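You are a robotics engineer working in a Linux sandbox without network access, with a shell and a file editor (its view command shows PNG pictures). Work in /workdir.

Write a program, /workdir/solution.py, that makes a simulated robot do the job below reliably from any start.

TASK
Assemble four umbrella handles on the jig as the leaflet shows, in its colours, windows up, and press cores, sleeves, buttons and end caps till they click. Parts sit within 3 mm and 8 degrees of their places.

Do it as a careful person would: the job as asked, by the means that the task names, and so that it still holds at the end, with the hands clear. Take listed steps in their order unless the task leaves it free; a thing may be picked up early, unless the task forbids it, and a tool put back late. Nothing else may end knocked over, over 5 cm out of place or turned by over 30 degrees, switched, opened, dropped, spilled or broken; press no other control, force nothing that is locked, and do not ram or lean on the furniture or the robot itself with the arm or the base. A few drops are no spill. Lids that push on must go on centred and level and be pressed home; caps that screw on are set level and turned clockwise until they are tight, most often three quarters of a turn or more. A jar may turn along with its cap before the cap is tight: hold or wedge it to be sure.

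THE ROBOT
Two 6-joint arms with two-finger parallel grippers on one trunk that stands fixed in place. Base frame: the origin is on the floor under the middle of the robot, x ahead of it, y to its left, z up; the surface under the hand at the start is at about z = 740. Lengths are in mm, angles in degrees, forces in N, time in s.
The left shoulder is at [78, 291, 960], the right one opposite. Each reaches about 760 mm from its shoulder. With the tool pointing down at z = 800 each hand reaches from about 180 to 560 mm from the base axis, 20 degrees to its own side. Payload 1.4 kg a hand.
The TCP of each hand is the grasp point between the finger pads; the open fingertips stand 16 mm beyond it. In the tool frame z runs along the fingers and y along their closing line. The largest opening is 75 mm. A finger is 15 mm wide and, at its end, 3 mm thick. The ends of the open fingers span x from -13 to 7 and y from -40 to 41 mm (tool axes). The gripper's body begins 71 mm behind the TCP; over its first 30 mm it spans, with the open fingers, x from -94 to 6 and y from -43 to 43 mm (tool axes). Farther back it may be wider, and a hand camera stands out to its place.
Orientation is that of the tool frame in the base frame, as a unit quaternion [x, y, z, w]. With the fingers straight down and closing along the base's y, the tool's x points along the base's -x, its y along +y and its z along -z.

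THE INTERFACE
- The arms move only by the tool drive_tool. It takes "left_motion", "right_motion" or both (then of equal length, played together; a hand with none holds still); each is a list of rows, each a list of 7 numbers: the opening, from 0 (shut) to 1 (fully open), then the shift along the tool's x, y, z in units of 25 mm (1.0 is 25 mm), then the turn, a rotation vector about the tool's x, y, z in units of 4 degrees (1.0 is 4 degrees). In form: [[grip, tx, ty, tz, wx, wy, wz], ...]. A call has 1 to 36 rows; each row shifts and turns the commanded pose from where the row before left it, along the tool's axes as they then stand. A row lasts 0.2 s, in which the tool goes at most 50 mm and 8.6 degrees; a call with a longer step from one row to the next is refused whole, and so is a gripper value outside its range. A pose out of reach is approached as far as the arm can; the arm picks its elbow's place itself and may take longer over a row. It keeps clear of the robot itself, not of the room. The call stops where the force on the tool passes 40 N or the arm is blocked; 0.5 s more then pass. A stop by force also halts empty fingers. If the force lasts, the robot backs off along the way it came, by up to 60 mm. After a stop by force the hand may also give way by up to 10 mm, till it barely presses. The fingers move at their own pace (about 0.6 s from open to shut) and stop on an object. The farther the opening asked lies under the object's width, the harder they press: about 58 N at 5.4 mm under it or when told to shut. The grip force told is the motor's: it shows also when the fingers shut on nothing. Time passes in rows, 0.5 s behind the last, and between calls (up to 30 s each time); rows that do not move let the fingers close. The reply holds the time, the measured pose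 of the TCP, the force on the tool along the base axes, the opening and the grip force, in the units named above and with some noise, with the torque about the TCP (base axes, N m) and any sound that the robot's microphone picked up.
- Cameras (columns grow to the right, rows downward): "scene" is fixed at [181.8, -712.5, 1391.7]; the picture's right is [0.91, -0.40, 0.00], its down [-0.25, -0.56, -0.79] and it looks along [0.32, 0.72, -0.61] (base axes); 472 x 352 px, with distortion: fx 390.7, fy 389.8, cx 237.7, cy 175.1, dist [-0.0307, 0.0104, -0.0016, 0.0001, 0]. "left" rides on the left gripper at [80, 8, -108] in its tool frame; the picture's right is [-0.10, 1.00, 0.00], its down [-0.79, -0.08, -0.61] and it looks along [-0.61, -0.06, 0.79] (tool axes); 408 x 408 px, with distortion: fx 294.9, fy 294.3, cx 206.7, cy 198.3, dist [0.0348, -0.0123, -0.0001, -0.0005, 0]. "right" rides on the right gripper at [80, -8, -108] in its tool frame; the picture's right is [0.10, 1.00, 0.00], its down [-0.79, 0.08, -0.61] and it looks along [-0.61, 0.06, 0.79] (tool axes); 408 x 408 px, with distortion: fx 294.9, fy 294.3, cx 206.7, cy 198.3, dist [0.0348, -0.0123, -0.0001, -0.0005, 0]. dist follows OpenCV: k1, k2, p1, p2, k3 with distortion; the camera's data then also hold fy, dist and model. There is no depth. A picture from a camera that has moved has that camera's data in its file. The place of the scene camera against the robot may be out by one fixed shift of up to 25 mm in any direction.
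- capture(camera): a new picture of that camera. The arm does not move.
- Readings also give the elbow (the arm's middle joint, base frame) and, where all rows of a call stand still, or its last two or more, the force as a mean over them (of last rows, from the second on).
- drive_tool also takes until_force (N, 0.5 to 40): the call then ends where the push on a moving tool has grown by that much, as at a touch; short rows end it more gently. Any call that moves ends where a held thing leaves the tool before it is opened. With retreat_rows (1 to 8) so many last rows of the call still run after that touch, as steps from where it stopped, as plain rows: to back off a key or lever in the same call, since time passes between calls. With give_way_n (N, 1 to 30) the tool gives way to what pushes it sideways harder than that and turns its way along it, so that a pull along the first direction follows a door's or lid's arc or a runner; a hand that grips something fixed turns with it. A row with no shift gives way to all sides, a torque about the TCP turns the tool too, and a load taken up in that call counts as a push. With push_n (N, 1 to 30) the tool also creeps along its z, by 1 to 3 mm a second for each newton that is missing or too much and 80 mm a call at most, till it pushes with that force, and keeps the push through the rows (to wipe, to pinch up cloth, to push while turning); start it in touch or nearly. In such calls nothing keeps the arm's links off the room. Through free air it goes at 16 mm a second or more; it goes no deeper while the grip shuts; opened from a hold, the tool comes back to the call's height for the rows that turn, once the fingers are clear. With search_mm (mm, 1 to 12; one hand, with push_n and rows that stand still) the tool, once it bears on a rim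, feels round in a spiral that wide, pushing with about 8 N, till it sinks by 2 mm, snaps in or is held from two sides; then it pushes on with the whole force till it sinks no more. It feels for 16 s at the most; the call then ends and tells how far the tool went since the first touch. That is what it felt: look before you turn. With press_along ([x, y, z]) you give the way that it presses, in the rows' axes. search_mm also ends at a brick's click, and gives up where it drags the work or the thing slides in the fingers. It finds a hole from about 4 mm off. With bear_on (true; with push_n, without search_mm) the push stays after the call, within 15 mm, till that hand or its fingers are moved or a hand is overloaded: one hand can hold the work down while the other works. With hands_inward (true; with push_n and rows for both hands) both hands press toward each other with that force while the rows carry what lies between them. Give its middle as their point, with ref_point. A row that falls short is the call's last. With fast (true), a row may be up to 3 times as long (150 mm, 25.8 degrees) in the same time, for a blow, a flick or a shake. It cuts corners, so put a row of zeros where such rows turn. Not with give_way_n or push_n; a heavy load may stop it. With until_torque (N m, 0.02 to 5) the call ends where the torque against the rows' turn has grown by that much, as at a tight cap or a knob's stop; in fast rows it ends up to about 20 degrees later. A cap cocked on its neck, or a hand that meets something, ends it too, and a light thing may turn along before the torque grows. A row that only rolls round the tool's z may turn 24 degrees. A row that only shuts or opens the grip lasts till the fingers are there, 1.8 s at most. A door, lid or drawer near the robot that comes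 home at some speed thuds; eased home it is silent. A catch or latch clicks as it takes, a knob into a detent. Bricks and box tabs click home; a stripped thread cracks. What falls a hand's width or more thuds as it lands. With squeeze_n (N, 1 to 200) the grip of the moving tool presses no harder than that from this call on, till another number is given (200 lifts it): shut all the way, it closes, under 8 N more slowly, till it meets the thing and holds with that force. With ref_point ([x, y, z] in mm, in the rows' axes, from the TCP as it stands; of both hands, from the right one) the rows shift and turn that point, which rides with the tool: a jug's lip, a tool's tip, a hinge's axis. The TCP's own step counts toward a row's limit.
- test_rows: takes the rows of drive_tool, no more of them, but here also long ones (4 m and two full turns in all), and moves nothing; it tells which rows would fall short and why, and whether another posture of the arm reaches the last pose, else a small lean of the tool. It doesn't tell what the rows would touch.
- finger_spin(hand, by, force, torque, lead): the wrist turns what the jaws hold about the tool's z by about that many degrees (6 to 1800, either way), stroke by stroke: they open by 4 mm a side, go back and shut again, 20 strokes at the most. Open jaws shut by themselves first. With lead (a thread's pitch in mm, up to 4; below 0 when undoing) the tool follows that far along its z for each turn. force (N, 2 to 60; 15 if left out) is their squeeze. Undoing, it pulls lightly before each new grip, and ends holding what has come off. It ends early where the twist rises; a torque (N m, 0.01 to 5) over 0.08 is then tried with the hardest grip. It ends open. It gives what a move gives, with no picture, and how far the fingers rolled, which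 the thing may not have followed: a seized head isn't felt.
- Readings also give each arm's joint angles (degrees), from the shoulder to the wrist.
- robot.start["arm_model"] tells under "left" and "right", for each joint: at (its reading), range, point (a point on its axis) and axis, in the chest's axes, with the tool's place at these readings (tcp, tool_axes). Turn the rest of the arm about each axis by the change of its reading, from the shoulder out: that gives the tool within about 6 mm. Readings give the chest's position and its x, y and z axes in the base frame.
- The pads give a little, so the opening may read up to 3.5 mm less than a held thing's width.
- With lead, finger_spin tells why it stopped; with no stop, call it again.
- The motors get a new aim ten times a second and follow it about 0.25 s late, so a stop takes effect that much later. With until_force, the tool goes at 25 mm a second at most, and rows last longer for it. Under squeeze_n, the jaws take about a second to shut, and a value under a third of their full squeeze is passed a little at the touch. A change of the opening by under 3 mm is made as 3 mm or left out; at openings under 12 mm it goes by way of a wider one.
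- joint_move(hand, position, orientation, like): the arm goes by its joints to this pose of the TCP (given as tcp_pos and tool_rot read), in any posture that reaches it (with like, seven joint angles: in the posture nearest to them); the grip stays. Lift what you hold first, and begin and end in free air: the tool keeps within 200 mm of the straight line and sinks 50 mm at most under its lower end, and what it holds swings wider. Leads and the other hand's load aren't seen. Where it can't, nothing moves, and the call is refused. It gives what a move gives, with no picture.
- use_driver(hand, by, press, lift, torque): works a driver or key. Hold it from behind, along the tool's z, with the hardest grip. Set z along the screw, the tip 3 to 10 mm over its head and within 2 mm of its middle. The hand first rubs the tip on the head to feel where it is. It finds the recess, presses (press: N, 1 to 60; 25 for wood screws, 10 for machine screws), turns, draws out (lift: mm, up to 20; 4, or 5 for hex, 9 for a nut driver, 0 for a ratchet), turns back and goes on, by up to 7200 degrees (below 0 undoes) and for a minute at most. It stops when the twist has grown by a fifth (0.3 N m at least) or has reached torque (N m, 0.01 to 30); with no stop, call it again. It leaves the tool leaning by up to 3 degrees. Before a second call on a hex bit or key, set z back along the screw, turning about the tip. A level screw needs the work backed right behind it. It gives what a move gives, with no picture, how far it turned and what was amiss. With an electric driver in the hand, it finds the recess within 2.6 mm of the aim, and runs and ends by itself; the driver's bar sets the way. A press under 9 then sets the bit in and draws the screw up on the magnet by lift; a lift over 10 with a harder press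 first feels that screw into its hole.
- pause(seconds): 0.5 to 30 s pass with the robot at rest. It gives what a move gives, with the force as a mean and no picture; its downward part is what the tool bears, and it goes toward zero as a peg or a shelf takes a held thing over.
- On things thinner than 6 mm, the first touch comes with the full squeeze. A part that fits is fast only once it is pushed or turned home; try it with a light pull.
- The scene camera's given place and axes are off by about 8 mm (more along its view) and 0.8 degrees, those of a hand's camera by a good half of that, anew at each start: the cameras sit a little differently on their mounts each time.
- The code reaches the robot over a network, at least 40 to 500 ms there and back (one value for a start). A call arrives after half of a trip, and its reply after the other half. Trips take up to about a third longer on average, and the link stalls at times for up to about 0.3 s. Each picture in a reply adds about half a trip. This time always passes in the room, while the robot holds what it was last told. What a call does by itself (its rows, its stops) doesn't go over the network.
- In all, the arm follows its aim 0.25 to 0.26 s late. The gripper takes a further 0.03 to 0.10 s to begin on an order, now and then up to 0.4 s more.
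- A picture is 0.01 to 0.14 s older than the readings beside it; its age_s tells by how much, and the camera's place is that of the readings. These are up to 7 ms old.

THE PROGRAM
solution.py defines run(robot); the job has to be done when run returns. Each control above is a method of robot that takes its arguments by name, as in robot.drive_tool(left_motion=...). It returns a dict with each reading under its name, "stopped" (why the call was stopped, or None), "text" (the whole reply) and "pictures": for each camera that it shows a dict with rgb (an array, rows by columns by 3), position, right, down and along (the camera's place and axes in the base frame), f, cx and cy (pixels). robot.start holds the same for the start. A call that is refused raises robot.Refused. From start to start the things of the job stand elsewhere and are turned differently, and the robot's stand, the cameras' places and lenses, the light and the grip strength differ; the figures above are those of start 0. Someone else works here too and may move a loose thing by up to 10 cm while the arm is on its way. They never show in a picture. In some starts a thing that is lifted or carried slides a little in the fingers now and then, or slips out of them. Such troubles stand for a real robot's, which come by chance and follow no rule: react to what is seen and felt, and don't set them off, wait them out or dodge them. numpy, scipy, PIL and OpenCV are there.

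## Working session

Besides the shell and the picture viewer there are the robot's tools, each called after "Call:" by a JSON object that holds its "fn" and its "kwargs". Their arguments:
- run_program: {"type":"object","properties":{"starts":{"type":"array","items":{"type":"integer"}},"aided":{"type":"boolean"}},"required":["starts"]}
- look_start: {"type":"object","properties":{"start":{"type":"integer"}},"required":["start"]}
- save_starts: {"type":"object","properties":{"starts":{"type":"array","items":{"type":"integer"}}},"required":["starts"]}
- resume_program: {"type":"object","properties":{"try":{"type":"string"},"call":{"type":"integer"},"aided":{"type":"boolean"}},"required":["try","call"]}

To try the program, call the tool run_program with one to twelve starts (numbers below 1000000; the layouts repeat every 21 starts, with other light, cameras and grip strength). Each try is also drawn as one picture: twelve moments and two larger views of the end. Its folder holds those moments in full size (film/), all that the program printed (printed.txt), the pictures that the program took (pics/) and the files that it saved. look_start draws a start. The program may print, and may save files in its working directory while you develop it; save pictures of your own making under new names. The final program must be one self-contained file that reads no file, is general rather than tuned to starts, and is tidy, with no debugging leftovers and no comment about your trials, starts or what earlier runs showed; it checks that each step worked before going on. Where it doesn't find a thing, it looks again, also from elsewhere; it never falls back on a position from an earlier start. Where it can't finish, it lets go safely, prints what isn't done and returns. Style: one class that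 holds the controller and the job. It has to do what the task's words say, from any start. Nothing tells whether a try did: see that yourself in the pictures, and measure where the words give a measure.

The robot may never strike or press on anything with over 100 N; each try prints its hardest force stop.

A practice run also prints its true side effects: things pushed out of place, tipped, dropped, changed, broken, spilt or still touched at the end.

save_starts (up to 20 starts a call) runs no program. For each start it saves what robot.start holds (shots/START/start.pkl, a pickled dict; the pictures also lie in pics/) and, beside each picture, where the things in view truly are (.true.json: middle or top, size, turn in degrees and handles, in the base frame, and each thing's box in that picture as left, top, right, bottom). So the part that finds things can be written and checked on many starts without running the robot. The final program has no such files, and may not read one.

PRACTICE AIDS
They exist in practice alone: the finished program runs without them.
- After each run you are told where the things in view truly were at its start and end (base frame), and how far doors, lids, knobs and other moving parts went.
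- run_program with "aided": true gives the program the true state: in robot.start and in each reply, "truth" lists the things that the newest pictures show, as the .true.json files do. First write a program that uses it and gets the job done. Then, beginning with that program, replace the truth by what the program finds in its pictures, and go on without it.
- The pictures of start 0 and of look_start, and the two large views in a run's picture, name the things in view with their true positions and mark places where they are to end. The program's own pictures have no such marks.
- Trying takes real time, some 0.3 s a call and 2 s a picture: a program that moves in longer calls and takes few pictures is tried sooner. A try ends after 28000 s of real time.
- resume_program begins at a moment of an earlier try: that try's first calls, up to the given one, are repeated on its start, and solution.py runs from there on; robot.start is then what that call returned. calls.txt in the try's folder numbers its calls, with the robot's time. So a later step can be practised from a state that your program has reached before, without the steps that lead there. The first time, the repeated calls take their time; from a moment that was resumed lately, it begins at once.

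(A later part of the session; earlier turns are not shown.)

```bash
cd /workdir && cat src/c_models.py
```

```text
# ---------------------------------------------------------------------------------- the things

TABLE, PEG_HEIGHT, PITCH = 740., 781.8, 80.
PEGS = PITCH * np.array([1.5, .5, -.5, -1.5])
SCREWS = np.array(list(product((-64, -12.82), (-149.54, 149.54), [-33.85])))
SLEEVES = ('black', 'blue', 'pink', 'teal')
BUTTONS = ('red', 'white', 'black', 'yellow')


def finger_shape(gap):
    """The fingers' edges, and the hand as it hides things from its camera, in the tool's frame."""
    edges, solids = [], [block(-94, 7, -48, 48, -100, -64), block(-94, 7, -gap / 2 - 33, gap / 2 + 33, -72, -63.5)]
    for side in (-1, 1):
        def corners(*points):
            return [(x, side * (gap / 2 + y), z) for x, y, z in points]
        edges.append(path(corners((5.85, 2.83, 15.7), (6.05, 7.45, -11.17), (6.2, 17.88, -36.47)), step=2))
        edges.append(line(*corners((5.8, .1, 15.76), (5.8, 1.7, 15.76)), step=.5))
        if gap > 40:
            edges.append(path(corners((4, 0, 15.9), (-5, 0, 15.9), (-17.24, .04, 2.5), (-28.97, .8, -10.6),
                                      (-43.2, 1.8, -26.2))))
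        for cuts in (((16, -5, 2.8), (-11, -29.5, 7.5)), ((-11, -29.5, 7.5), (-56, -78, 28), (-64, -94, 28))):
            points = [(x, y, z) for z, back, thick in cuts for x in (back, 6) for y in (0, thick)]
            solids.append(np.array(corners(*points)))
    return shape(edges, solids)


def jig_shape():
    """The jig: a wall with labels on its top and four pegs on its face, on a plate with four screws."""
    half, thick, top, plate, front = 159.49, 17.33, 13.95, -33.85, -74.15
    collar, shoulder, peg, tip = 8.94, -13.95, 4.88, -24.31
    edges = [line((x, -half, z), (x, half, z), step=7, weight=weight)
             for x, z, weight in ((0, top, .5), (thick, top, .5), (front, plate, .5), (0, plate, .2))]
    edges += [path([(thick, y, top), (0, y, top), (0, y, plate), (front, y, plate)], step=4) for y in (-half, half)]
    edges += [arc(z, 4.28, y, x, count=10, weight=.5)[:, [2, 1, 0, 5, 4, 3, 6, 7]] for x, y, z in SCREWS]
    solids = [block(0, thick, -half, half, plate, top), block(front, thick, -half, half, plate - 8, plate)]
    for y in PEGS:
        edges += [rectangle(3.43, 14.97, y - 13.72, y + 13.72, top), rectangle(5.66, 12.74, y - 4.87, y + 4.87, top),
                  flanks((shoulder, y, 0), (0, y, 0), collar, step=3.3),
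                  flanks((tip, y, 0), (shoulder, y, 0), peg, step=3.3),
                  arc(shoulder, collar, y, count=14, weight=.5), arc(tip, 3.65, y, count=8, weight=.5)]
        solids += [drum(shoulder, 0, collar, y), drum(tip, shoulder, peg, y)]
    return shape(edges, solids)


def core_shape():
    """A core: a drum with a flat and the catch's slot on top, and a stem behind it."""
    front, back, tail, radius, rim, stem = 26.46, -1.96, -26.46, 16.76, 16.37, 5.68
    flat, flat_back, flat_front = 11.81, 2.45, 21.36
    edges = [flanks((back, 0, 0), (front - 1, 0, 0), radius, step=2), flanks((tail, 0, 0), (back, 0, 0), stem, step=2),
             arc(front, rim), arc(back, 16.66), arc(tail, stem, start=-80, end=80, count=7, weight=.6)]
    slot = [rectangle(7.84, 16.07, -12.35, 12.35, flat, step=2, weight=.7),
            rectangle(flat_back, flat_front, -12.64, 12.64, flat, step=2, weight=.4)]
    body = np.minimum(drum(flat_back, flat_front, radius), (np.inf, np.inf, flat))
    solids = [body, drum(back, flat_back, radius), drum(flat_front, front, rim), drum(tail, back, stem)]
    return marked(edges, slot, solids)


def sleeve_shape():
    """A sleeve: a tube with the button's window on top, and a boss for the cap behind it."""
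    front, back, tail, radius, brim, boss = 42., -35.6, -42., 18.85, 19.15, 8.55
    window_back, window_front, half = 17.25, 35.5, 6.8
    angle, sill = np.degrees(np.arcsin(half / radius)), np.sqrt(radius ** 2 - half ** 2)
    edges = [flanks((back + 2, 0, 0), (front - 1, 0, 0), 19.75, step=3.5), arc(front, 19.45),
             arc(back, brim, weight=.6), arc(tail, boss, count=20, weight=.6),
             flanks((tail, 0, 0), (back, 0, 0), boss, weight=.6)]
    window = [arc(x, radius, start=-.7 * angle, end=.7 * angle, count=8) for x in (window_back, window_front)]
    window += [line((window_back + 2, y, sill), (window_front - 2, y, sill), step=1.3) for y in (-half, half)]
    return marked(edges, window, [drum(back, front, brim), drum(tail, back, boss)])


def cap_shape():
    """An end cap: a thick disc."""
    front, back, rim, brim = 6.5, -5.8, 19.8, 19.
    edges = [flanks((back + 1, 0, 0), (front, 0, 0), 20., step=1.5),
             arc(front, rim, count=48), arc(back, brim, count=48)]
    return shape(edges, [np.vstack([drum(front, front, rim), drum(back, back, brim)])])


def ring_shape(radius):
    """A circle on the face of a cap; x points into the cap."""
    return shape([arc(0, radius, count=int(2.5 * radius))], [drum(1, 2, radius / 2)])


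def rounded_square(half, low, high, lower, upper):
    """Corners (y, z) of a square whose lower and upper corners are rounded."""
    corners, bends = [], ((half, high, upper), (half, low, lower), (-half, low, lower), (-half, high, upper))
    for quarter, (y, z, radius) in enumerate(bends):
        centre, angles = np.array([y, z]) - radius * np.sign([y, z]), np.radians(90 * quarter + 30 * np.arange(4))
        corners += list(centre + radius * np.c_[np.sin(angles), np.cos(angles)])
    return np.array(corners + corners[:1])


def catch_shape():
    """A catch: a square ring under a flat head that takes the button."""
    thick, long, wide, under, top, rib = 3.27, 8.63, 6.32, 9.97, 11.34, 12.7
    outer, inner = rounded_square(11.3, -12.86, 11.8, 8.38, 5.94), rounded_square(7.56, -9.58, 8.72, 4.92, 2)
    edges = [path([(x, y, z) for y, z in ring[:-1]], step=2.2, weight=weight)
             for x in (-thick, thick) for ring, weight in ((outer, 1), (inner, .6))]
    edges += [line((-long, y, rib), (long, y, rib), step=1.8) for y in (-wide, wide)]
    edges += [rectangle(-long, long, -wide, wide, under, step=1.8, weight=.7)]
    edges += [line((x, 1.8 - wide, top), (x, wide - 1.8, top), step=1.3, weight=.7) for x in (-long, long)]
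    solids = [np.array([(x, y, z) for x in (-thick, thick) for y, z in (*outer[i:i + 3], *inner[i:i + 3])])
              for i in range(0, 16, 2)]
    return shape(edges, solids + [block(-long, long, -wide, wide, under, top)])


def button_shape():
    """A button: a box with rounded edges."""
    radius = 1.4
    inner = np.array([8.16, 5.58, 4.15]) - radius
    corners, box = block(*np.c_[-inner, inner].ravel()), inner + .8 * radius
    edges = [flanks(a, b, radius, step=1.3)
             for a, b in product(corners, corners) if (a < b).sum() == (a != b).sum() == 1]
    return shape(edges, [block(*np.c_[-box, box].ravel())])


def tray_shape():
    """The holder with two rails; its frame is in the middle of its plate's top."""
    rail = 13.5, 37.7, -113.5, 113.5, 0, 7.8
    edges = [rectangle(-42.2, 42.2, -121.5, 121.5, 0, step=8), block_edges(*rail, step=8)]
    edges += [line((x, -113.5, z), (x, 113.5, z), step=8)
              for x, z in ((-29.4, 0), (-29.4, 12.5), (-24.3, 12.5), (-16.4, 12.5), (-11.6, 12.5), (-11.6, 0))]
    solids = [block(-42.2, 42.2, -121.5, 121.5, -10, 0), block(*rail), block(-29.4, -11.6, -113.5, 113.5, 0, 12.5)]
    return shape(edges, solids)


# ---------------------------------------------------------------------------------- grasps

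FINGER_CUTS = ((16, -5, 2.8), (12, -9, 3.5), (7, -13.5, 4.4), (1, -18.5, 5.4), (-7, -26, 6.8), (-16, -34, 9.5),
               (-26, -43, 13.7), (-38, -57, 18.5), (-54, -78, 23))      # z, x of the finger's back, its thickness
# Points on fingers, body, wrist and camera, in the tool's frame, each with the side that it opens to.
SKIN = np.array([(x, side * y, z, side) for z, back, thick in FINGER_CUTS
                 for x in np.linspace(back, 6.2, 3 if z > 10 else 5) for side in (-1, 1) for y in (0, thick)]
                + list(product((-94, -69, -44, -19, 7), (-46, -23, 0, 23, 46), [-68], [0]))
                + list(product((-94, -44, 7), (-46, 46), [-101], [0]))
                + list(product((-80, -8), (-32, 0, 32), (-135, -175), [0]))
                + [(x, y, z, 0) for x, z in ((62, -86), (96, -112), (112, -136), (35, -112))
                   for y in (-32, -11, 11, 32)], float)
LEANS = np.array([turn('z', yaw) @ turn('y', -pitch) @ turn('x', side) @ DOWN
                  for yaw in range(-120, 121, 10) for pitch in range(-18, 49, 6) for side in range(-36, 37, 9)])
PAD = shift(3.55, 0, -7)        # the tool's place from where its pads meet a round part


def hand_points(gap):
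    """Points on the hand's skin, in the tool's frame; one set for each gap."""
    return SKIN[:, :3] + np.multiply.outer(gap / 2, SKIN[:, 3:] * (0, 1, 0))


def headroom(poses):
    """The greatest height of a table over which camera, gripper and fingertips have room at tool poses."""
    corners = np.array([(100, 0, -116, 1), (-94, 0, -68, 1), (-78, 0, -54, 1), (-5, 0, 16, 1), (6, 0, 16, 1)])
    return (poses[..., 2, :] @ corners.T - (5, 15, 4, -.5, -.5)).min(-1)


def grasp_set(rows, symmetries):
    """Grasps from rows of the tool's pose on the part, the part's width there and a cost."""
    poses, widths, costs = map(np.array, zip(*rows))
    return Record(poses=poses, widths=widths, costs=costs, symmetries=symmetries)


def round_grasps(stations, width, best_pitch, most_pitch):
    """Grasps across a round part, best at the first station; a row ends with whether it can go on the jig so."""
    leans, pitches = range(-180, 180, 10), range(-24, most_pitch + 19, 6)
    for station, lean, pitch, flip in product(stations, leans, pitches, (0, 180)):
        pose = shift(station) @ turn('x', lean) @ turn('z', flip) @ turn('y', -pitch) @ DOWN @ PAD
        cost = ((pitch - best_pitch) / 18) ** 2 + abs(station - stations[0])
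        yield pose, width, cost, abs(lean) <= 30 and pitch <= most_pitch and station <= stations[0] and not flip


def pinch(rotation, point):
    """The tool's pose that puts the middle of the fingertips' lower edge at a point, and no corner below it."""
    slope = np.clip(-rotation[2, 0] / .35, -1, 1)
    position = point - apply(rotation, (.5 + 2.5 * slope, 0, 15 - 1.5 * abs(slope)))
    position[2] = point[2] - apply(rotation, [(-5, 0, 16), (6, 0, 16)])[:, 2].min()
    return shift(*position) @ rotation


def tips_on(tool, point):
    """The pose of a tool, turned as it is, that puts the lowest edge of its fingertips on a point."""
    return frame(tool[:3, :3], point) @ shift(np.clip(100 * tool[2, 0], -5, 5) - .5, 0, -16)


def small_grasps(level, sides):
    """Grasps of a catch or button: across y from above for the jig, and across any of the sides to move it."""
    for pitch in range(0, 36, 5):
        yield pinch(turn('y', -pitch) @ DOWN, np.array([0, 0, level])), sides[0][1], ((pitch - 12) / 15) ** 2, True
    angles, bites, asides = range(-180, 180, 6), (6, 3.5, 1), (0, -3, 3)
    for (base, width), angle, flip, bite, aside in product(sides, angles, (0, 180), bites, asides):
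        pose = base @ turn('z', flip) @ turn('y', -angle) @ DOWN @ shift(aside - .5, 0, bite - 16)
        yield pose, width, (6 - bite) ** 2 / 25 + aside ** 2 / 8, False


def rough_grasps(model, turns):
    """Grasps of a small part with the tool turned so against it, square or not, for tight places."""
    x, y, z = np.moveaxis(apply(inv(turns), np.vstack(model.solids + [model.edges[::3, :3]])), -1, 0)
    for bite, aside in product((6, 4, 2, 0, -3, -6), (0, -3, 3, -6, 6, -9)):
        def between(margin):
            return (z < bite + margin) & (x - aside < 5.5 + margin) & (x - aside > -5.5 - margin - .9 * (bite - z))
        low, high = (side * np.where(between(3), side * y, -20).max(1) for side in (-1, 1))
        share, span = between(-1.5).mean(1), sum(np.where(between(-1.5), side * y, -20).max(1) for side in (-1, 1))
        for row in np.flatnonzero((share > .2) & (span > .75 * (high - low))):
            cost = 5 + 6 * max(0, .55 - share[row]) + aside ** 2 / 20
            yield turns[row] @ shift(aside - .5, (low[row] + high[row]) / 2, bite - 16), high[row] - low[row], cost


# ---------------------------------------------------------------------------------- parts


def grounded(model, rotation):
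    """The pose of a shape that is turned so and stands on z = 0."""
    return shift(z=-apply(rotation, np.vstack(model.solids))[:, 2].min()) @ rotation


def among(thing, things):
    return any(thing is other for other in things)


def underside(thing):
    return apply(thing.pose, np.vstack(thing.kind.shape.solids))[:, 2].min()


def in_handle(thing):
    """Whether a thing is a catch or button that sits in a handle, and not on the table or a holder."""
    return not thing.kind.round and thing.pose[2, 3] > PEG_HEIGHT + 4


def settled(thing):
    """The pose in which a catch or button comes to rest that was let go at a tilt."""
    kind, pose = thing.kind, thing.pose
    ups = [(rest @ symmetry)[2] for rest in kind.rests for symmetry in kind.grasps.symmetries]
    up = max(ups, key=lambda row: row[:3] @ pose[2, :3])
    rotation = pose[:3, :3] @ cv2.Rodrigues(np.cross(up[:3], pose[2, :3]))[0]
    return frame(rotation, (*pose[:2, 3], max(underside(thing), TABLE) + up[3]))


def fallen(pose):
    """Where to look for a part that has dropped from a pose."""
    return shift(z=TABLE + 10 - pose[2, 3]) @ pose


def alike(kind, pose, former):
    """Of the poses in which a part looks the same as in one, the nearest to a former pose."""
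    turns = kind.grasps.symmetries
    if kind.round:
        turns = [np.eye(4)] if kind.keyed or abs(pose[2, 0]) > .7 else [np.eye(4), turn('z', 180)]
    return max((pose @ symmetry for symmetry in turns), key=lambda pose: np.diag(inv(former) @ pose) @ (1, 1, 3, 0))


def part_kind(name, model, grasps, seat, symmetries, rests=(), tilts=(), leaning=(), patch=None, tightness=0., **facts):
    """A kind of part.

    It goes to its `seat` (from the peg's root) along `way`, `nose` first, with so much `play` to the sides and most
    easily a little `aside`.  It is clear of its mate `clear` before the seat, meets it at `entry`, is surely in it at
    `inside`, rides in high by `lift` and is let go at `short`.  It lies turned by one of `rests`, or `leaning` on a
    rail; let go at one of `tilts`, it rights itself.  Its `patch` shows its colour, with an `area` within bounds.
    A `keyed` kind has to be rolled right.  Parts of an `upset` kind may lie flat or the wrong way round.
    The greater its `tightness`, the more it counts that a grasp lets the wrist press hard.
    """
    rows = list(grasps)
    rests, leaning, tilts = ([grounded(model, rotation) for rotation in turns]
                             for turns in ([np.eye(4), *rests], leaning, [np.eye(4), *tilts]))
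    return Record(name=name, shape=model, seat=np.array(seat), rests=rests, leaning=leaning, tilts=tilts,
                  grasps=grasp_set([row[:3] for row in rows], symmetries),
                  fitting=grasp_set([row[:3] for row in rows if row[3]], symmetries),
                  patch=patch or model.solids, middle=patch[0].mean(0) if patch else np.zeros(3),
                  keyed=hasattr(model, 'mark'), upset=False, tightness=tightness, **facts)


def part_kinds():
    """The kinds of parts by their names, in the leaflet's order."""
    same, half = np.eye(4), turn('z', 180)
    pushed = partial(part_kind, way=np.array([1., 0, 0]), round=True, short=0., lift=0., contrast=(1., 1.),
                     play=(1.2, 1.2), tolerance=(2, .5, .5, 2, 1.5, 1.5), symmetries=[same])
    lowered = partial(part_kind, way=np.array([0., 0, -1]), round=False, aside=(0, 0), lift=0.)
    catch_sides = [(same, 22.5), (shift(z=10) @ turn('z', 90), 17.2)]
    button_sides = [(same, 11.2), (turn('z', 90), 16.3), (turn('x', 90), 8.4)]
    kinds = [
        pushed('core', core_shape(), round_grasps([9], 33.2, 25, 42), colours=['black'] * 4, area=(700, 2200),
               seat=(-41.8, 0, 0), nose=26.5, clear=20, entry=9, inside=5.8, aside=(0, .3)),
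        lowered('catch', catch_shape(), small_grasps(-1., catch_sides), colours=['beige'] * 4, area=(90, 750),
                seat=(-29.85, 0, 4.2), nose=13, clear=32, entry=21.3, inside=18.1, short=10.5,
                play=(.75, 2), tolerance=(.4, .9, 1.5, 3, 2, 1.5), contrast=(.7, 2.5),
                symmetries=[same, half], rests=[turn('y', 77), turn('x', 90)],
                tilts=[turn(axis, side * angle) for axis, angle in (('x', 15), ('y', 6)) for side in (-1, 1)]),
        pushed('sleeve', sleeve_shape(), round_grasps([-4], 39.3, 14, 42), colours=SLEEVES, area=(1300, 4300),
               seat=(-55.6, 0, 0), nose=42, clear=62, entry=30.2, inside=27, aside=(0, .8), lift=2.2),
        lowered('button', button_shape(), small_grasps(.3, button_sides), colours=BUTTONS, area=(55, 400),
                seat=(-29.5, 0, 21), nose=4.2, clear=16, entry=4., inside=2.6, short=0.,
                play=(1, 1), tolerance=(.5, .5, 1.2, 3, 3, 1.5), contrast=(.6, 3),
                symmetries=[same, half, turn('x', 180), turn('y', 180)], rests=[turn('x', 90), turn('y', 90)],
                leaning=[turn('x', 40), turn('y', 25), turn('y', 50)],
                tilts=[turn(axis, side * 22) for axis in 'xy' for side in (-1, 1)]),
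        pushed('cap', cap_shape(), round_grasps([-.5, -4.5, 4.5], 40, 30, 54), colours=['white'] * 4, area=(130, 800),
               seat=(-97.8, 0, 0), nose=6.5, clear=20, entry=6.5, inside=4.6, aside=(0, -.6), tightness=.5,
               symmetries=[turn('x', roll) for roll in (-20, -10, 10, 20, *range(-180, 180, 30))],
               patch=[np.vstack([arc(x, 20, start=-52, end=52, count=7)[:, :3] for x in (-4, 6)])])]
    return {kind.name: kind for kind in kinds}
```

```bash
cd /workdir && cat src/f_find.py
```

```text
    # ------------------------------------------------------------------------------ finding things

    def loose(self, kind=None, colour=None):
        """The known parts that are not yet on the jig."""
        return [thing for thing in self.things
                if thing.slot is None and kind in (None, thing.kind.name) and colour in (None, thing.colour)]

    def forget(self, things):
        self.things = [thing for thing in self.things if not among(thing, things)]

    def wanted(self, kind, colour):
        """How many parts of a kind and colour are neither on the jig nor known to lie anywhere."""
        return kind.colours.count(colour) - sum(thing.kind is kind and thing.colour == colour for thing in self.things)

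    def surroundings(self, skip=None):
        """Everything known to stand on the table, but one thing."""
        return combine([(thing.pose, thing.kind.shape) for thing in self.loose() if thing is not skip]
                       + [(fixture.pose, fixture.shape) for fixture in self.fixtures] + [(self.jig, self.work)])

    def sweep(self):
        """Pictures of the whole table from both hands, each time from other places."""
        views, (swing, twirl) = [], ((0, 0), (-4, -25), (-2, 20))[self.sweeps % 3]
        self.sweeps += 1
        for hand, arm in self.arms.items():
            arm.opening = 75.
            self.park(hand)
        for station in np.add(SWEEP, (0, swing, 0, 0, twirl)):
            self.drive({hand: [(inverse(hand, around(hand, *station))[0], 1.)] for hand in HANDS}, 1)
            views += [self.look(hand) for hand in HANDS]
        return views

    def viewpoints(self, place, count, hands=HANDS, skip=None):
        """A hand, and tool poses from which its camera sees a place from near by and from different sides."""
        scene, options = self.surroundings(skip), []
        poses = np.array([shift(*place) @ rotation @ shift(10 + .1 * back, 0, -105 - back)
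                          for rotation in OUTLOOKS for back in (0, 30)])
        poses = poses[apply(poses, hand_points(75))[..., 2].min(1) > SAFE_HEIGHT - 8]
        for hand in hands:
            lines = (poses @ self.arms[hand].camera)[:, :3, 3] - place
            costs = self.awkwardness(hand, poses) / 2 + ((np.degrees(np.arccos(unit(lines)[:, 2])) - 30) / 20) ** 2
            costs += norm(lines, axis=1) / 40 + self.chance.uniform(0, .6, len(poses))
            for offset in ((0, 0, 3), (0, 0, -3), (-6, 0, -1), (6, 0, -1)):
                costs += 3 * hidden(lines - offset, scene.planes @ shift(*place + offset), -.5)
            chosen, total = [], 0
            for _ in range(count):
                best = np.argmin(costs)
                chosen, total = chosen + [poses[best]] * int(np.isfinite(costs[best])), total + costs[best]
                costs += 8 * np.exp(-(norm(unit(lines) - unit(lines[best]), axis=1) / .4) ** 2)
            options.append((total, hand, chosen))
        return min(options, key=lambda option: option[0])[1:]

    def look_at(self, place, count=1, hands=HANDS, skip=None):
        """So many close views of a place."""
        hand, poses = self.viewpoints(place, count, hands, skip)
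        self.make_room(hand)
        self.arms[hand].opening, views = 75., []
        for pose in poses:
            self.travel(hand, pose)
            views.append(self.look(hand))
            if self.sightings is None:
                self.sight_jig(views[-1], self.blockers(views[-1]))
        return views

    def mask_wall(self, view, place):
        """Leaves the jig's wall out of a view if it stands between the camera and a place."""
        eye, spot = apply(inv(self.jig), [view.pose[:3, 3], place])[:, 0]
        if eye < 17 < spot or spot < 0 < eye:
            corners = apply(inv(view.pose) @ self.jig, self.work.solids[0])
            view.free = view.free & ~cover(view, [corners])

    def calibrate(self, views):
        """Calibrates cameras and arms on the fingers and the jig; gives the further views that it took."""
        more = []
        for hand, side in zip(HANDS, (1, -1)):
            own = [view for view in views if view.hand == hand]
            self.calibrate_camera(hand, own[:7])
            self.balance_colours(hand, own)
            sights = 0
            for x, y in ((-15, 60), (-15, -20), (-60, 20), (50, 60), (-15, 130), (-100, 60)):
                for view in self.look_at(apply(self.jig, (x, side * y, 0)), 2, [hand]) if sights < 4 else []:
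                    sights += self.sight_jig(view) if sights else self.find_jig(view)
                    more.append(view)
            if not sights and not any(self.find_jig(view) for view in own[::-1]):
                raise RuntimeError('the jig is not to be seen')
        return more

    def survey(self):
        """Finds all the parts that are not yet on the jig."""
        views = self.sweep()
        if self.sightings is not None:
            views += self.calibrate(views)
        for x, y in ((45, 110), (45, 0), (45, -110), (-25, -80), (-25, 80)):
            for view in self.look_at(apply(self.jig, (x, y, -32))):
                if self.sightings is not None:
                    self.sight_jig(view)
                views.append(view)
        for view in views if self.sightings is not None else []:
            self.place_view(view)
        self.sightings = None
        self.take_stock(views)

    def take_stock(self, views):
        """Lists the loose parts anew from views of the whole table, the big ones first."""
        self.forget(self.loose())
        self.map_table(views)
        for kind in sorted(self.kinds.values(), key=lambda kind: -kind.area[1] - 1000 * kind.round):
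            for colour in dict.fromkeys(kind.colours):
                self.things += self.spot(views, kind, colour, self.wanted(kind, colour))

    def agreement(self, thing, views):
        """How well the edges in some views agree with a thing, and the pose at which they do."""
        pose, doubt, qualities = thing.pose, upright_doubt(thing.pose, (3, 3, 1.5), (2, 2, 5)), []
        for view in views:
            blockers = self.surroundings().planes @ shift(z=2.5) @ view.pose
            result = measure(sharpen(view, *thing.kind.contrast), thing.kind, pose, doubt, blockers=blockers, reach=8)
            pose, qualities = result.place, qualities + [result.quality]
        return np.mean(qualities), pose

    def find_again(self, thing):
        """Forgets a thing and looks closely at its place; gives the views and what is found there, or None."""
        place = thing.pose[:3, 3]
        views = self.look_at(place, 2, skip=thing)
        for view in views:
            self.mask_wall(view, place)
        self.forget([thing])
        for fixture in self.fixtures:
            if views and len(fixture.shape.edges) and (np.abs(apply(inv(fixture.pose), place)) < (65, 145, 30)).all():
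                fixture.pose = (self.find_tray(views[:1], fixture.pose) or fixture).pose
        finds = self.spot(views, thing.kind, thing.colour, 1, place)
        if views and thing.score > .6:
            quality, pose = self.agreement(thing, views)
            if quality > max([.6] + [self.agreement(found, views)[0] + .01 for found in finds]):
                return views, Record(pose=pose, score=thing.score)
        return views, finds[0] if finds else None

    def inspect(self, thing):
        """Tells whether a thing lies where it should or near by, and corrects its pose; forgets it if not."""
        for _ in range(3):
            views, found = self.find_again(thing)
            if found is None:
                continue
            pose = alike(thing.kind, found.pose, thing.pose)
            confirmed = thing.score > .42 and norm(untwist(inv(thing.pose) @ pose)) < 25
            if thing.kind.keyed:
                on_holder = pose[2, 3] > TABLE + thing.kind.rests[0][2, 3] + 5
                pose = find_roll(thing.kind.shape, pose, views, 0 if confirmed or on_holder else 170)
            if pose[:3, 2] @ thing.pose[:3, 2] < .5:
                thing.sides = None
            thing.pose, thing.score, thing.doubt = pose, found.score, upright_doubt(pose, (3, 3, 1.7), (2, 2, 4))
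            lies_flat = thing.kind.round and abs(pose[2, 0]) > .7
            for _ in range(2 if lies_flat else 0):
                thing.doubt = upright_doubt(thing.pose, 7, (10, 10, 1))
                for view in views:
                    self.locate(thing, view)
                thing.doubt = spread(2.5, 4)
            if found.score > (.42 if confirmed else .55):
                self.things.append(thing)
                return True
        self.blanks.append(thing)
        return False

    def map_table(self, views):
        """Works out where the table is bare, and where the holders and the leaflet stand."""
        votes = {name: np.zeros(CELLS.shape[:2]) for name in ('seen', 'table', 'wood', 'white')}
        for view in views:
            pixels, seen = in_sight(view, CELLS)
            tones = sample(view.tone, pixels)
            for name in votes:
                votes[name] += seen if name == 'seen' else seen & painted(tones, name)
        bare = (votes['table'] > .35 * votes['seen']) & (CELLS[..., 1] < self.jig[1, 3] + TABLE_SIDE)
        self.bare = cv2.morphologyEx(np.uint8(bare), cv2.MORPH_OPEN, np.ones((5, 5)))
        self.top = cv2.convexHull(np.float32(CELLS[self.bare > 0, :2]))
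        wood = (votes['wood'] > .5 * votes['seen']) & (votes['seen'] > 1)
        paper = (votes['table'] < 1) & (votes['white'] > .5 * votes['seen'])
        paper &= apply(inv(self.jig), CELLS)[..., 0] > 50
        self.wood, self.fixtures, trays = CELLS[wood], [], []
        for mask, rise in ((wood, (0, 0, 10)), (paper, (100, 0, 280))):
            count, labels = cv2.connectedComponents(cv2.morphologyEx(np.uint8(mask), cv2.MORPH_OPEN, np.ones((3, 3))))
            for cells in (CELLS[labels == label, :2] for label in range(1, count)):
                if len(cells) > 120:
                    centre, size, angle = cv2.minAreaRect(np.float32(cells))
                    pose = shift(*centre, TABLE + 10) @ turn('z', angle + 90 * (size[0] > size[1]))
                    foot = cv2.approxPolyDP(cv2.convexHull(np.float32(cells)), 3, True)[:, 0]
                    foot = foot if mask is paper and 2 < len(foot) < 10 else cv2.boxPoints((centre, size, angle))
                    foot = np.insert(foot, 2, TABLE, axis=1)
                    trays.append(abs(min(size) - 86) < 9 and self.find_tray(views, pose))
                    self.fixtures.append(Record(pose=np.eye(4), shape=plain([np.vstack([foot, foot + rise])])))
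        if any(trays):
            best = np.argmax([tray.quality if tray else 0 for tray in trays])
            self.fixtures[best] = trays[best]

    @staticmethod
    def find_tray(views, guess):
        """The holder with two rails if it stands near a pose, else None."""
        model, doubt = tray_shape(), spread([4, 4, 2], [.5, .5, 2])
        near = sorted(views, key=lambda view: np.abs(apply(inv(view.pose), guess[:3, 3]) - (0, -40, 200)) @ (1, 1, .5))
        fits = [(fit(sharpen(view), model, inv(view.pose) @ guess @ turn('z', flip), doubt, reach=12,
                     widths=(4, 3, 2, 1.4, 1)), view) for view in near[:2] for flip in (0, 180)]
        result, view = max(fits, key=lambda pair: pair[0].quality * pair[0].support ** .2)
        if result.quality > .6:
            return Record(pose=view.pose @ result.pose, shape=model, quality=result.quality)
        return None

    def floor(self, kind, place):
        """The height of what a part would lie on at a place; a round part hides most of its holder."""
        if kind.round:
            return TABLE + 10 * (np.sum(norm((self.wood - place)[:, :2], axis=1) < 55) > 40)
        heights = TABLE + np.arange(0, 26.)
        ground = combine([(fixture.pose, fixture.shape) for fixture in self.fixtures] + [(self.jig, PLATE)])
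        return heights[distance(np.c_[np.tile(place[:2], (len(heights), 1)), heights - .5], ground) <= 0].max()

    def candidates(self, views, masks, kind, near):
        """Groups of patches that may show one part, each with how many more views show it than don't; best first."""
        scene, level, groups = self.surroundings(), apply(kind.rests[0], kind.middle)[2], []
        if kind.name == 'core':
            masks = [morph(mask, cv2.MORPH_CLOSE, 5) for mask in masks]

        def exposed(view, place):
            points = apply(inv(view.pose), [place + (0, 0, 4)])
            return in_sight(view, place)[1] and not hidden(points, scene.planes @ view.pose, -1)[0]

        def votes(group):
            place = group[0].place
            return len(group) - sum(not cv2.getRectSubPix(np.uint8(mask), (21, 21), in_sight(view, place)[0]).any()
                                    for view, mask in zip(views, masks) if exposed(view, place))

        found = [blob for view, mask in zip(views, masks) for blob in blobs(view, mask, TABLE + 5 + level, *kind.area)
                 if kind.name != 'button' or blob.vague < .3]
        for blob in sorted(found, key=lambda blob: blob.range):
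            blob.floor = self.floor(kind, blob.place)
            blob.place = on_level(blob.view, blob.pixel, blob.floor + level)[0]
            inside = self.on_table(blob.place) and blob.floor < TABLE + 25
            if inside and (near is None or norm(blob.place - near) < 130) and exposed(blob.view, blob.place):
                radius = 9 + np.sqrt(kind.area[1]) / 4
                group = next((group for group in groups if norm(group[0].place - blob.place) < radius), None)
                if group is None:
                    groups.append([blob])
                elif all(other.view is not blob.view for other in group):
                    group.append(blob)
        return sorted((pair for pair in zip(map(votes, groups), groups) if pair[0] > 0), key=lambda pair: -pair[0])

    def flat_caps(self, views):
        """Scores and poses of caps that lie flat.  They mirror the room, so they are sought by their outline."""
        rim, hole, scene, finds = ring_shape(19.6), ring_shape(9), self.surroundings(), []
        tilts = [twist((0, 0, 0, x, y, 0)) @ turn('y', 90) for x, y in ((0, 0), (16, 0), (-16, 0), (0, 16), (0, -16))]
        places = np.array([cell + (0, 0, 12) for cell in CELLS[::12, ::12].reshape(-1, 3) if self.on_table(cell)])
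        for view in map(sharpen, views):
            blockers = scene.planes @ shift(z=2.5) @ view.pose
            near = in_sight(view, places)[1] & (norm(places - view.pose[:3, 3], axis=1) < 360)
            for place, tilt in product(places[near], tilts):
                guess = inv(view.pose) @ shift(*place) @ tilt
                rough = fit(view, rim, guess, spread([6, 20, 20], [.1, 7, 7]), reach=26)
                if rough.quality > .45 and coloured(view, rough.pose, [rim.edges[:, :3]], 'white') > .4:
                    outer, inner = (fit(view, model, rough.pose, spread(.5, .5), blockers, widths=(1.4, 1))
                                    for model in (rim, hole))
                    pose = view.pose @ outer.pose @ shift(6)
                    if outer.quality > .66 and outer.support > 18 and TABLE < pose[2, 3] < TABLE + 28:
                        finds.append((outer.quality, pose, inner.quality > .4))
        for score, pose, _ in finds:
            open_up = any(hollow and norm((other - pose)[:3, 3]) < 15 for _, other, hollow in finds)
            yield score, pose @ turn('z', 180 * open_up)

    def on_table(self, place):
        return cv2.pointPolygonTest(self.top, tuple(place[:2]), True) > 4

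    def rate(self, kind, colour, vote, group):
        """How surely a group of patches shows a part of a kind and colour, and the part's pose."""
        floor = group[0].floor
        score, pose = identify(kind, group[:3], floor, kind.rests + kind.leaning if floor > TABLE + 9 else kind.rests)
        if colour == 'white':
            score -= .25 * (norm(apply(self.jig, SCREWS) - pose[:3, 3], axis=1).min() < 11)
        if kind.name == 'button':
            lights = [blob.light for blob in group]
            unlike = {'black': min(lights) + .95, 'white': -.55 - max(lights)}.get(colour, 0)
            score -= .15 * group[0].cut + np.clip(2 * unlike, 0, .45)
        return score + .025 * min(vote - 3, 2), alike(kind, pose, np.eye(4)) if kind.round else pose

    def spot(self, views, kind, colour, count, near=None):
        """Up to so many parts of a kind and colour that these views show, the likeliest first."""
        def record(score, pose):
            if near is None:
                score -= .15 * sum(norm((blank.pose - pose)[:3, 3]) < 15 for blank in self.blanks if blank.kind is kind)
            else:
                score -= min(norm((pose[:3, 3] - near)[:2]) / 200, .2)
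            return Record(kind=kind, colour=colour, pose=pose, slot=None, sides=None, moves=0, berth=0, score=score,
                          doubt=upright_doubt(pose, (3, 3, 1.7), (2, 2, 4)))

        if count < 1:
            return []
        things, chosen = [record(*find) for find in self.flat_caps(views)] if kind.upset else [], []
        for masks in zip(*[patches(view, colour) for view in views]):
            for vote, group in self.candidates(views, masks, kind, near)[:2 * count + 5]:
                things.append(record(*self.rate(kind, colour, vote, group)))
            chosen = []
            for thing in sorted(things, key=lambda thing: -thing.score):
                gaps = [norm((thing.pose - other.pose)[:3, 3]) for other in chosen + self.loose(kind.name)]
                if thing.score > .3 and min(gaps, default=np.inf) > .6 * np.sqrt(kind.area[1]):
                    chosen.append(thing)
            if sum(thing.score > .78 for thing in chosen) >= count:
                break
        return chosen[:count]
```

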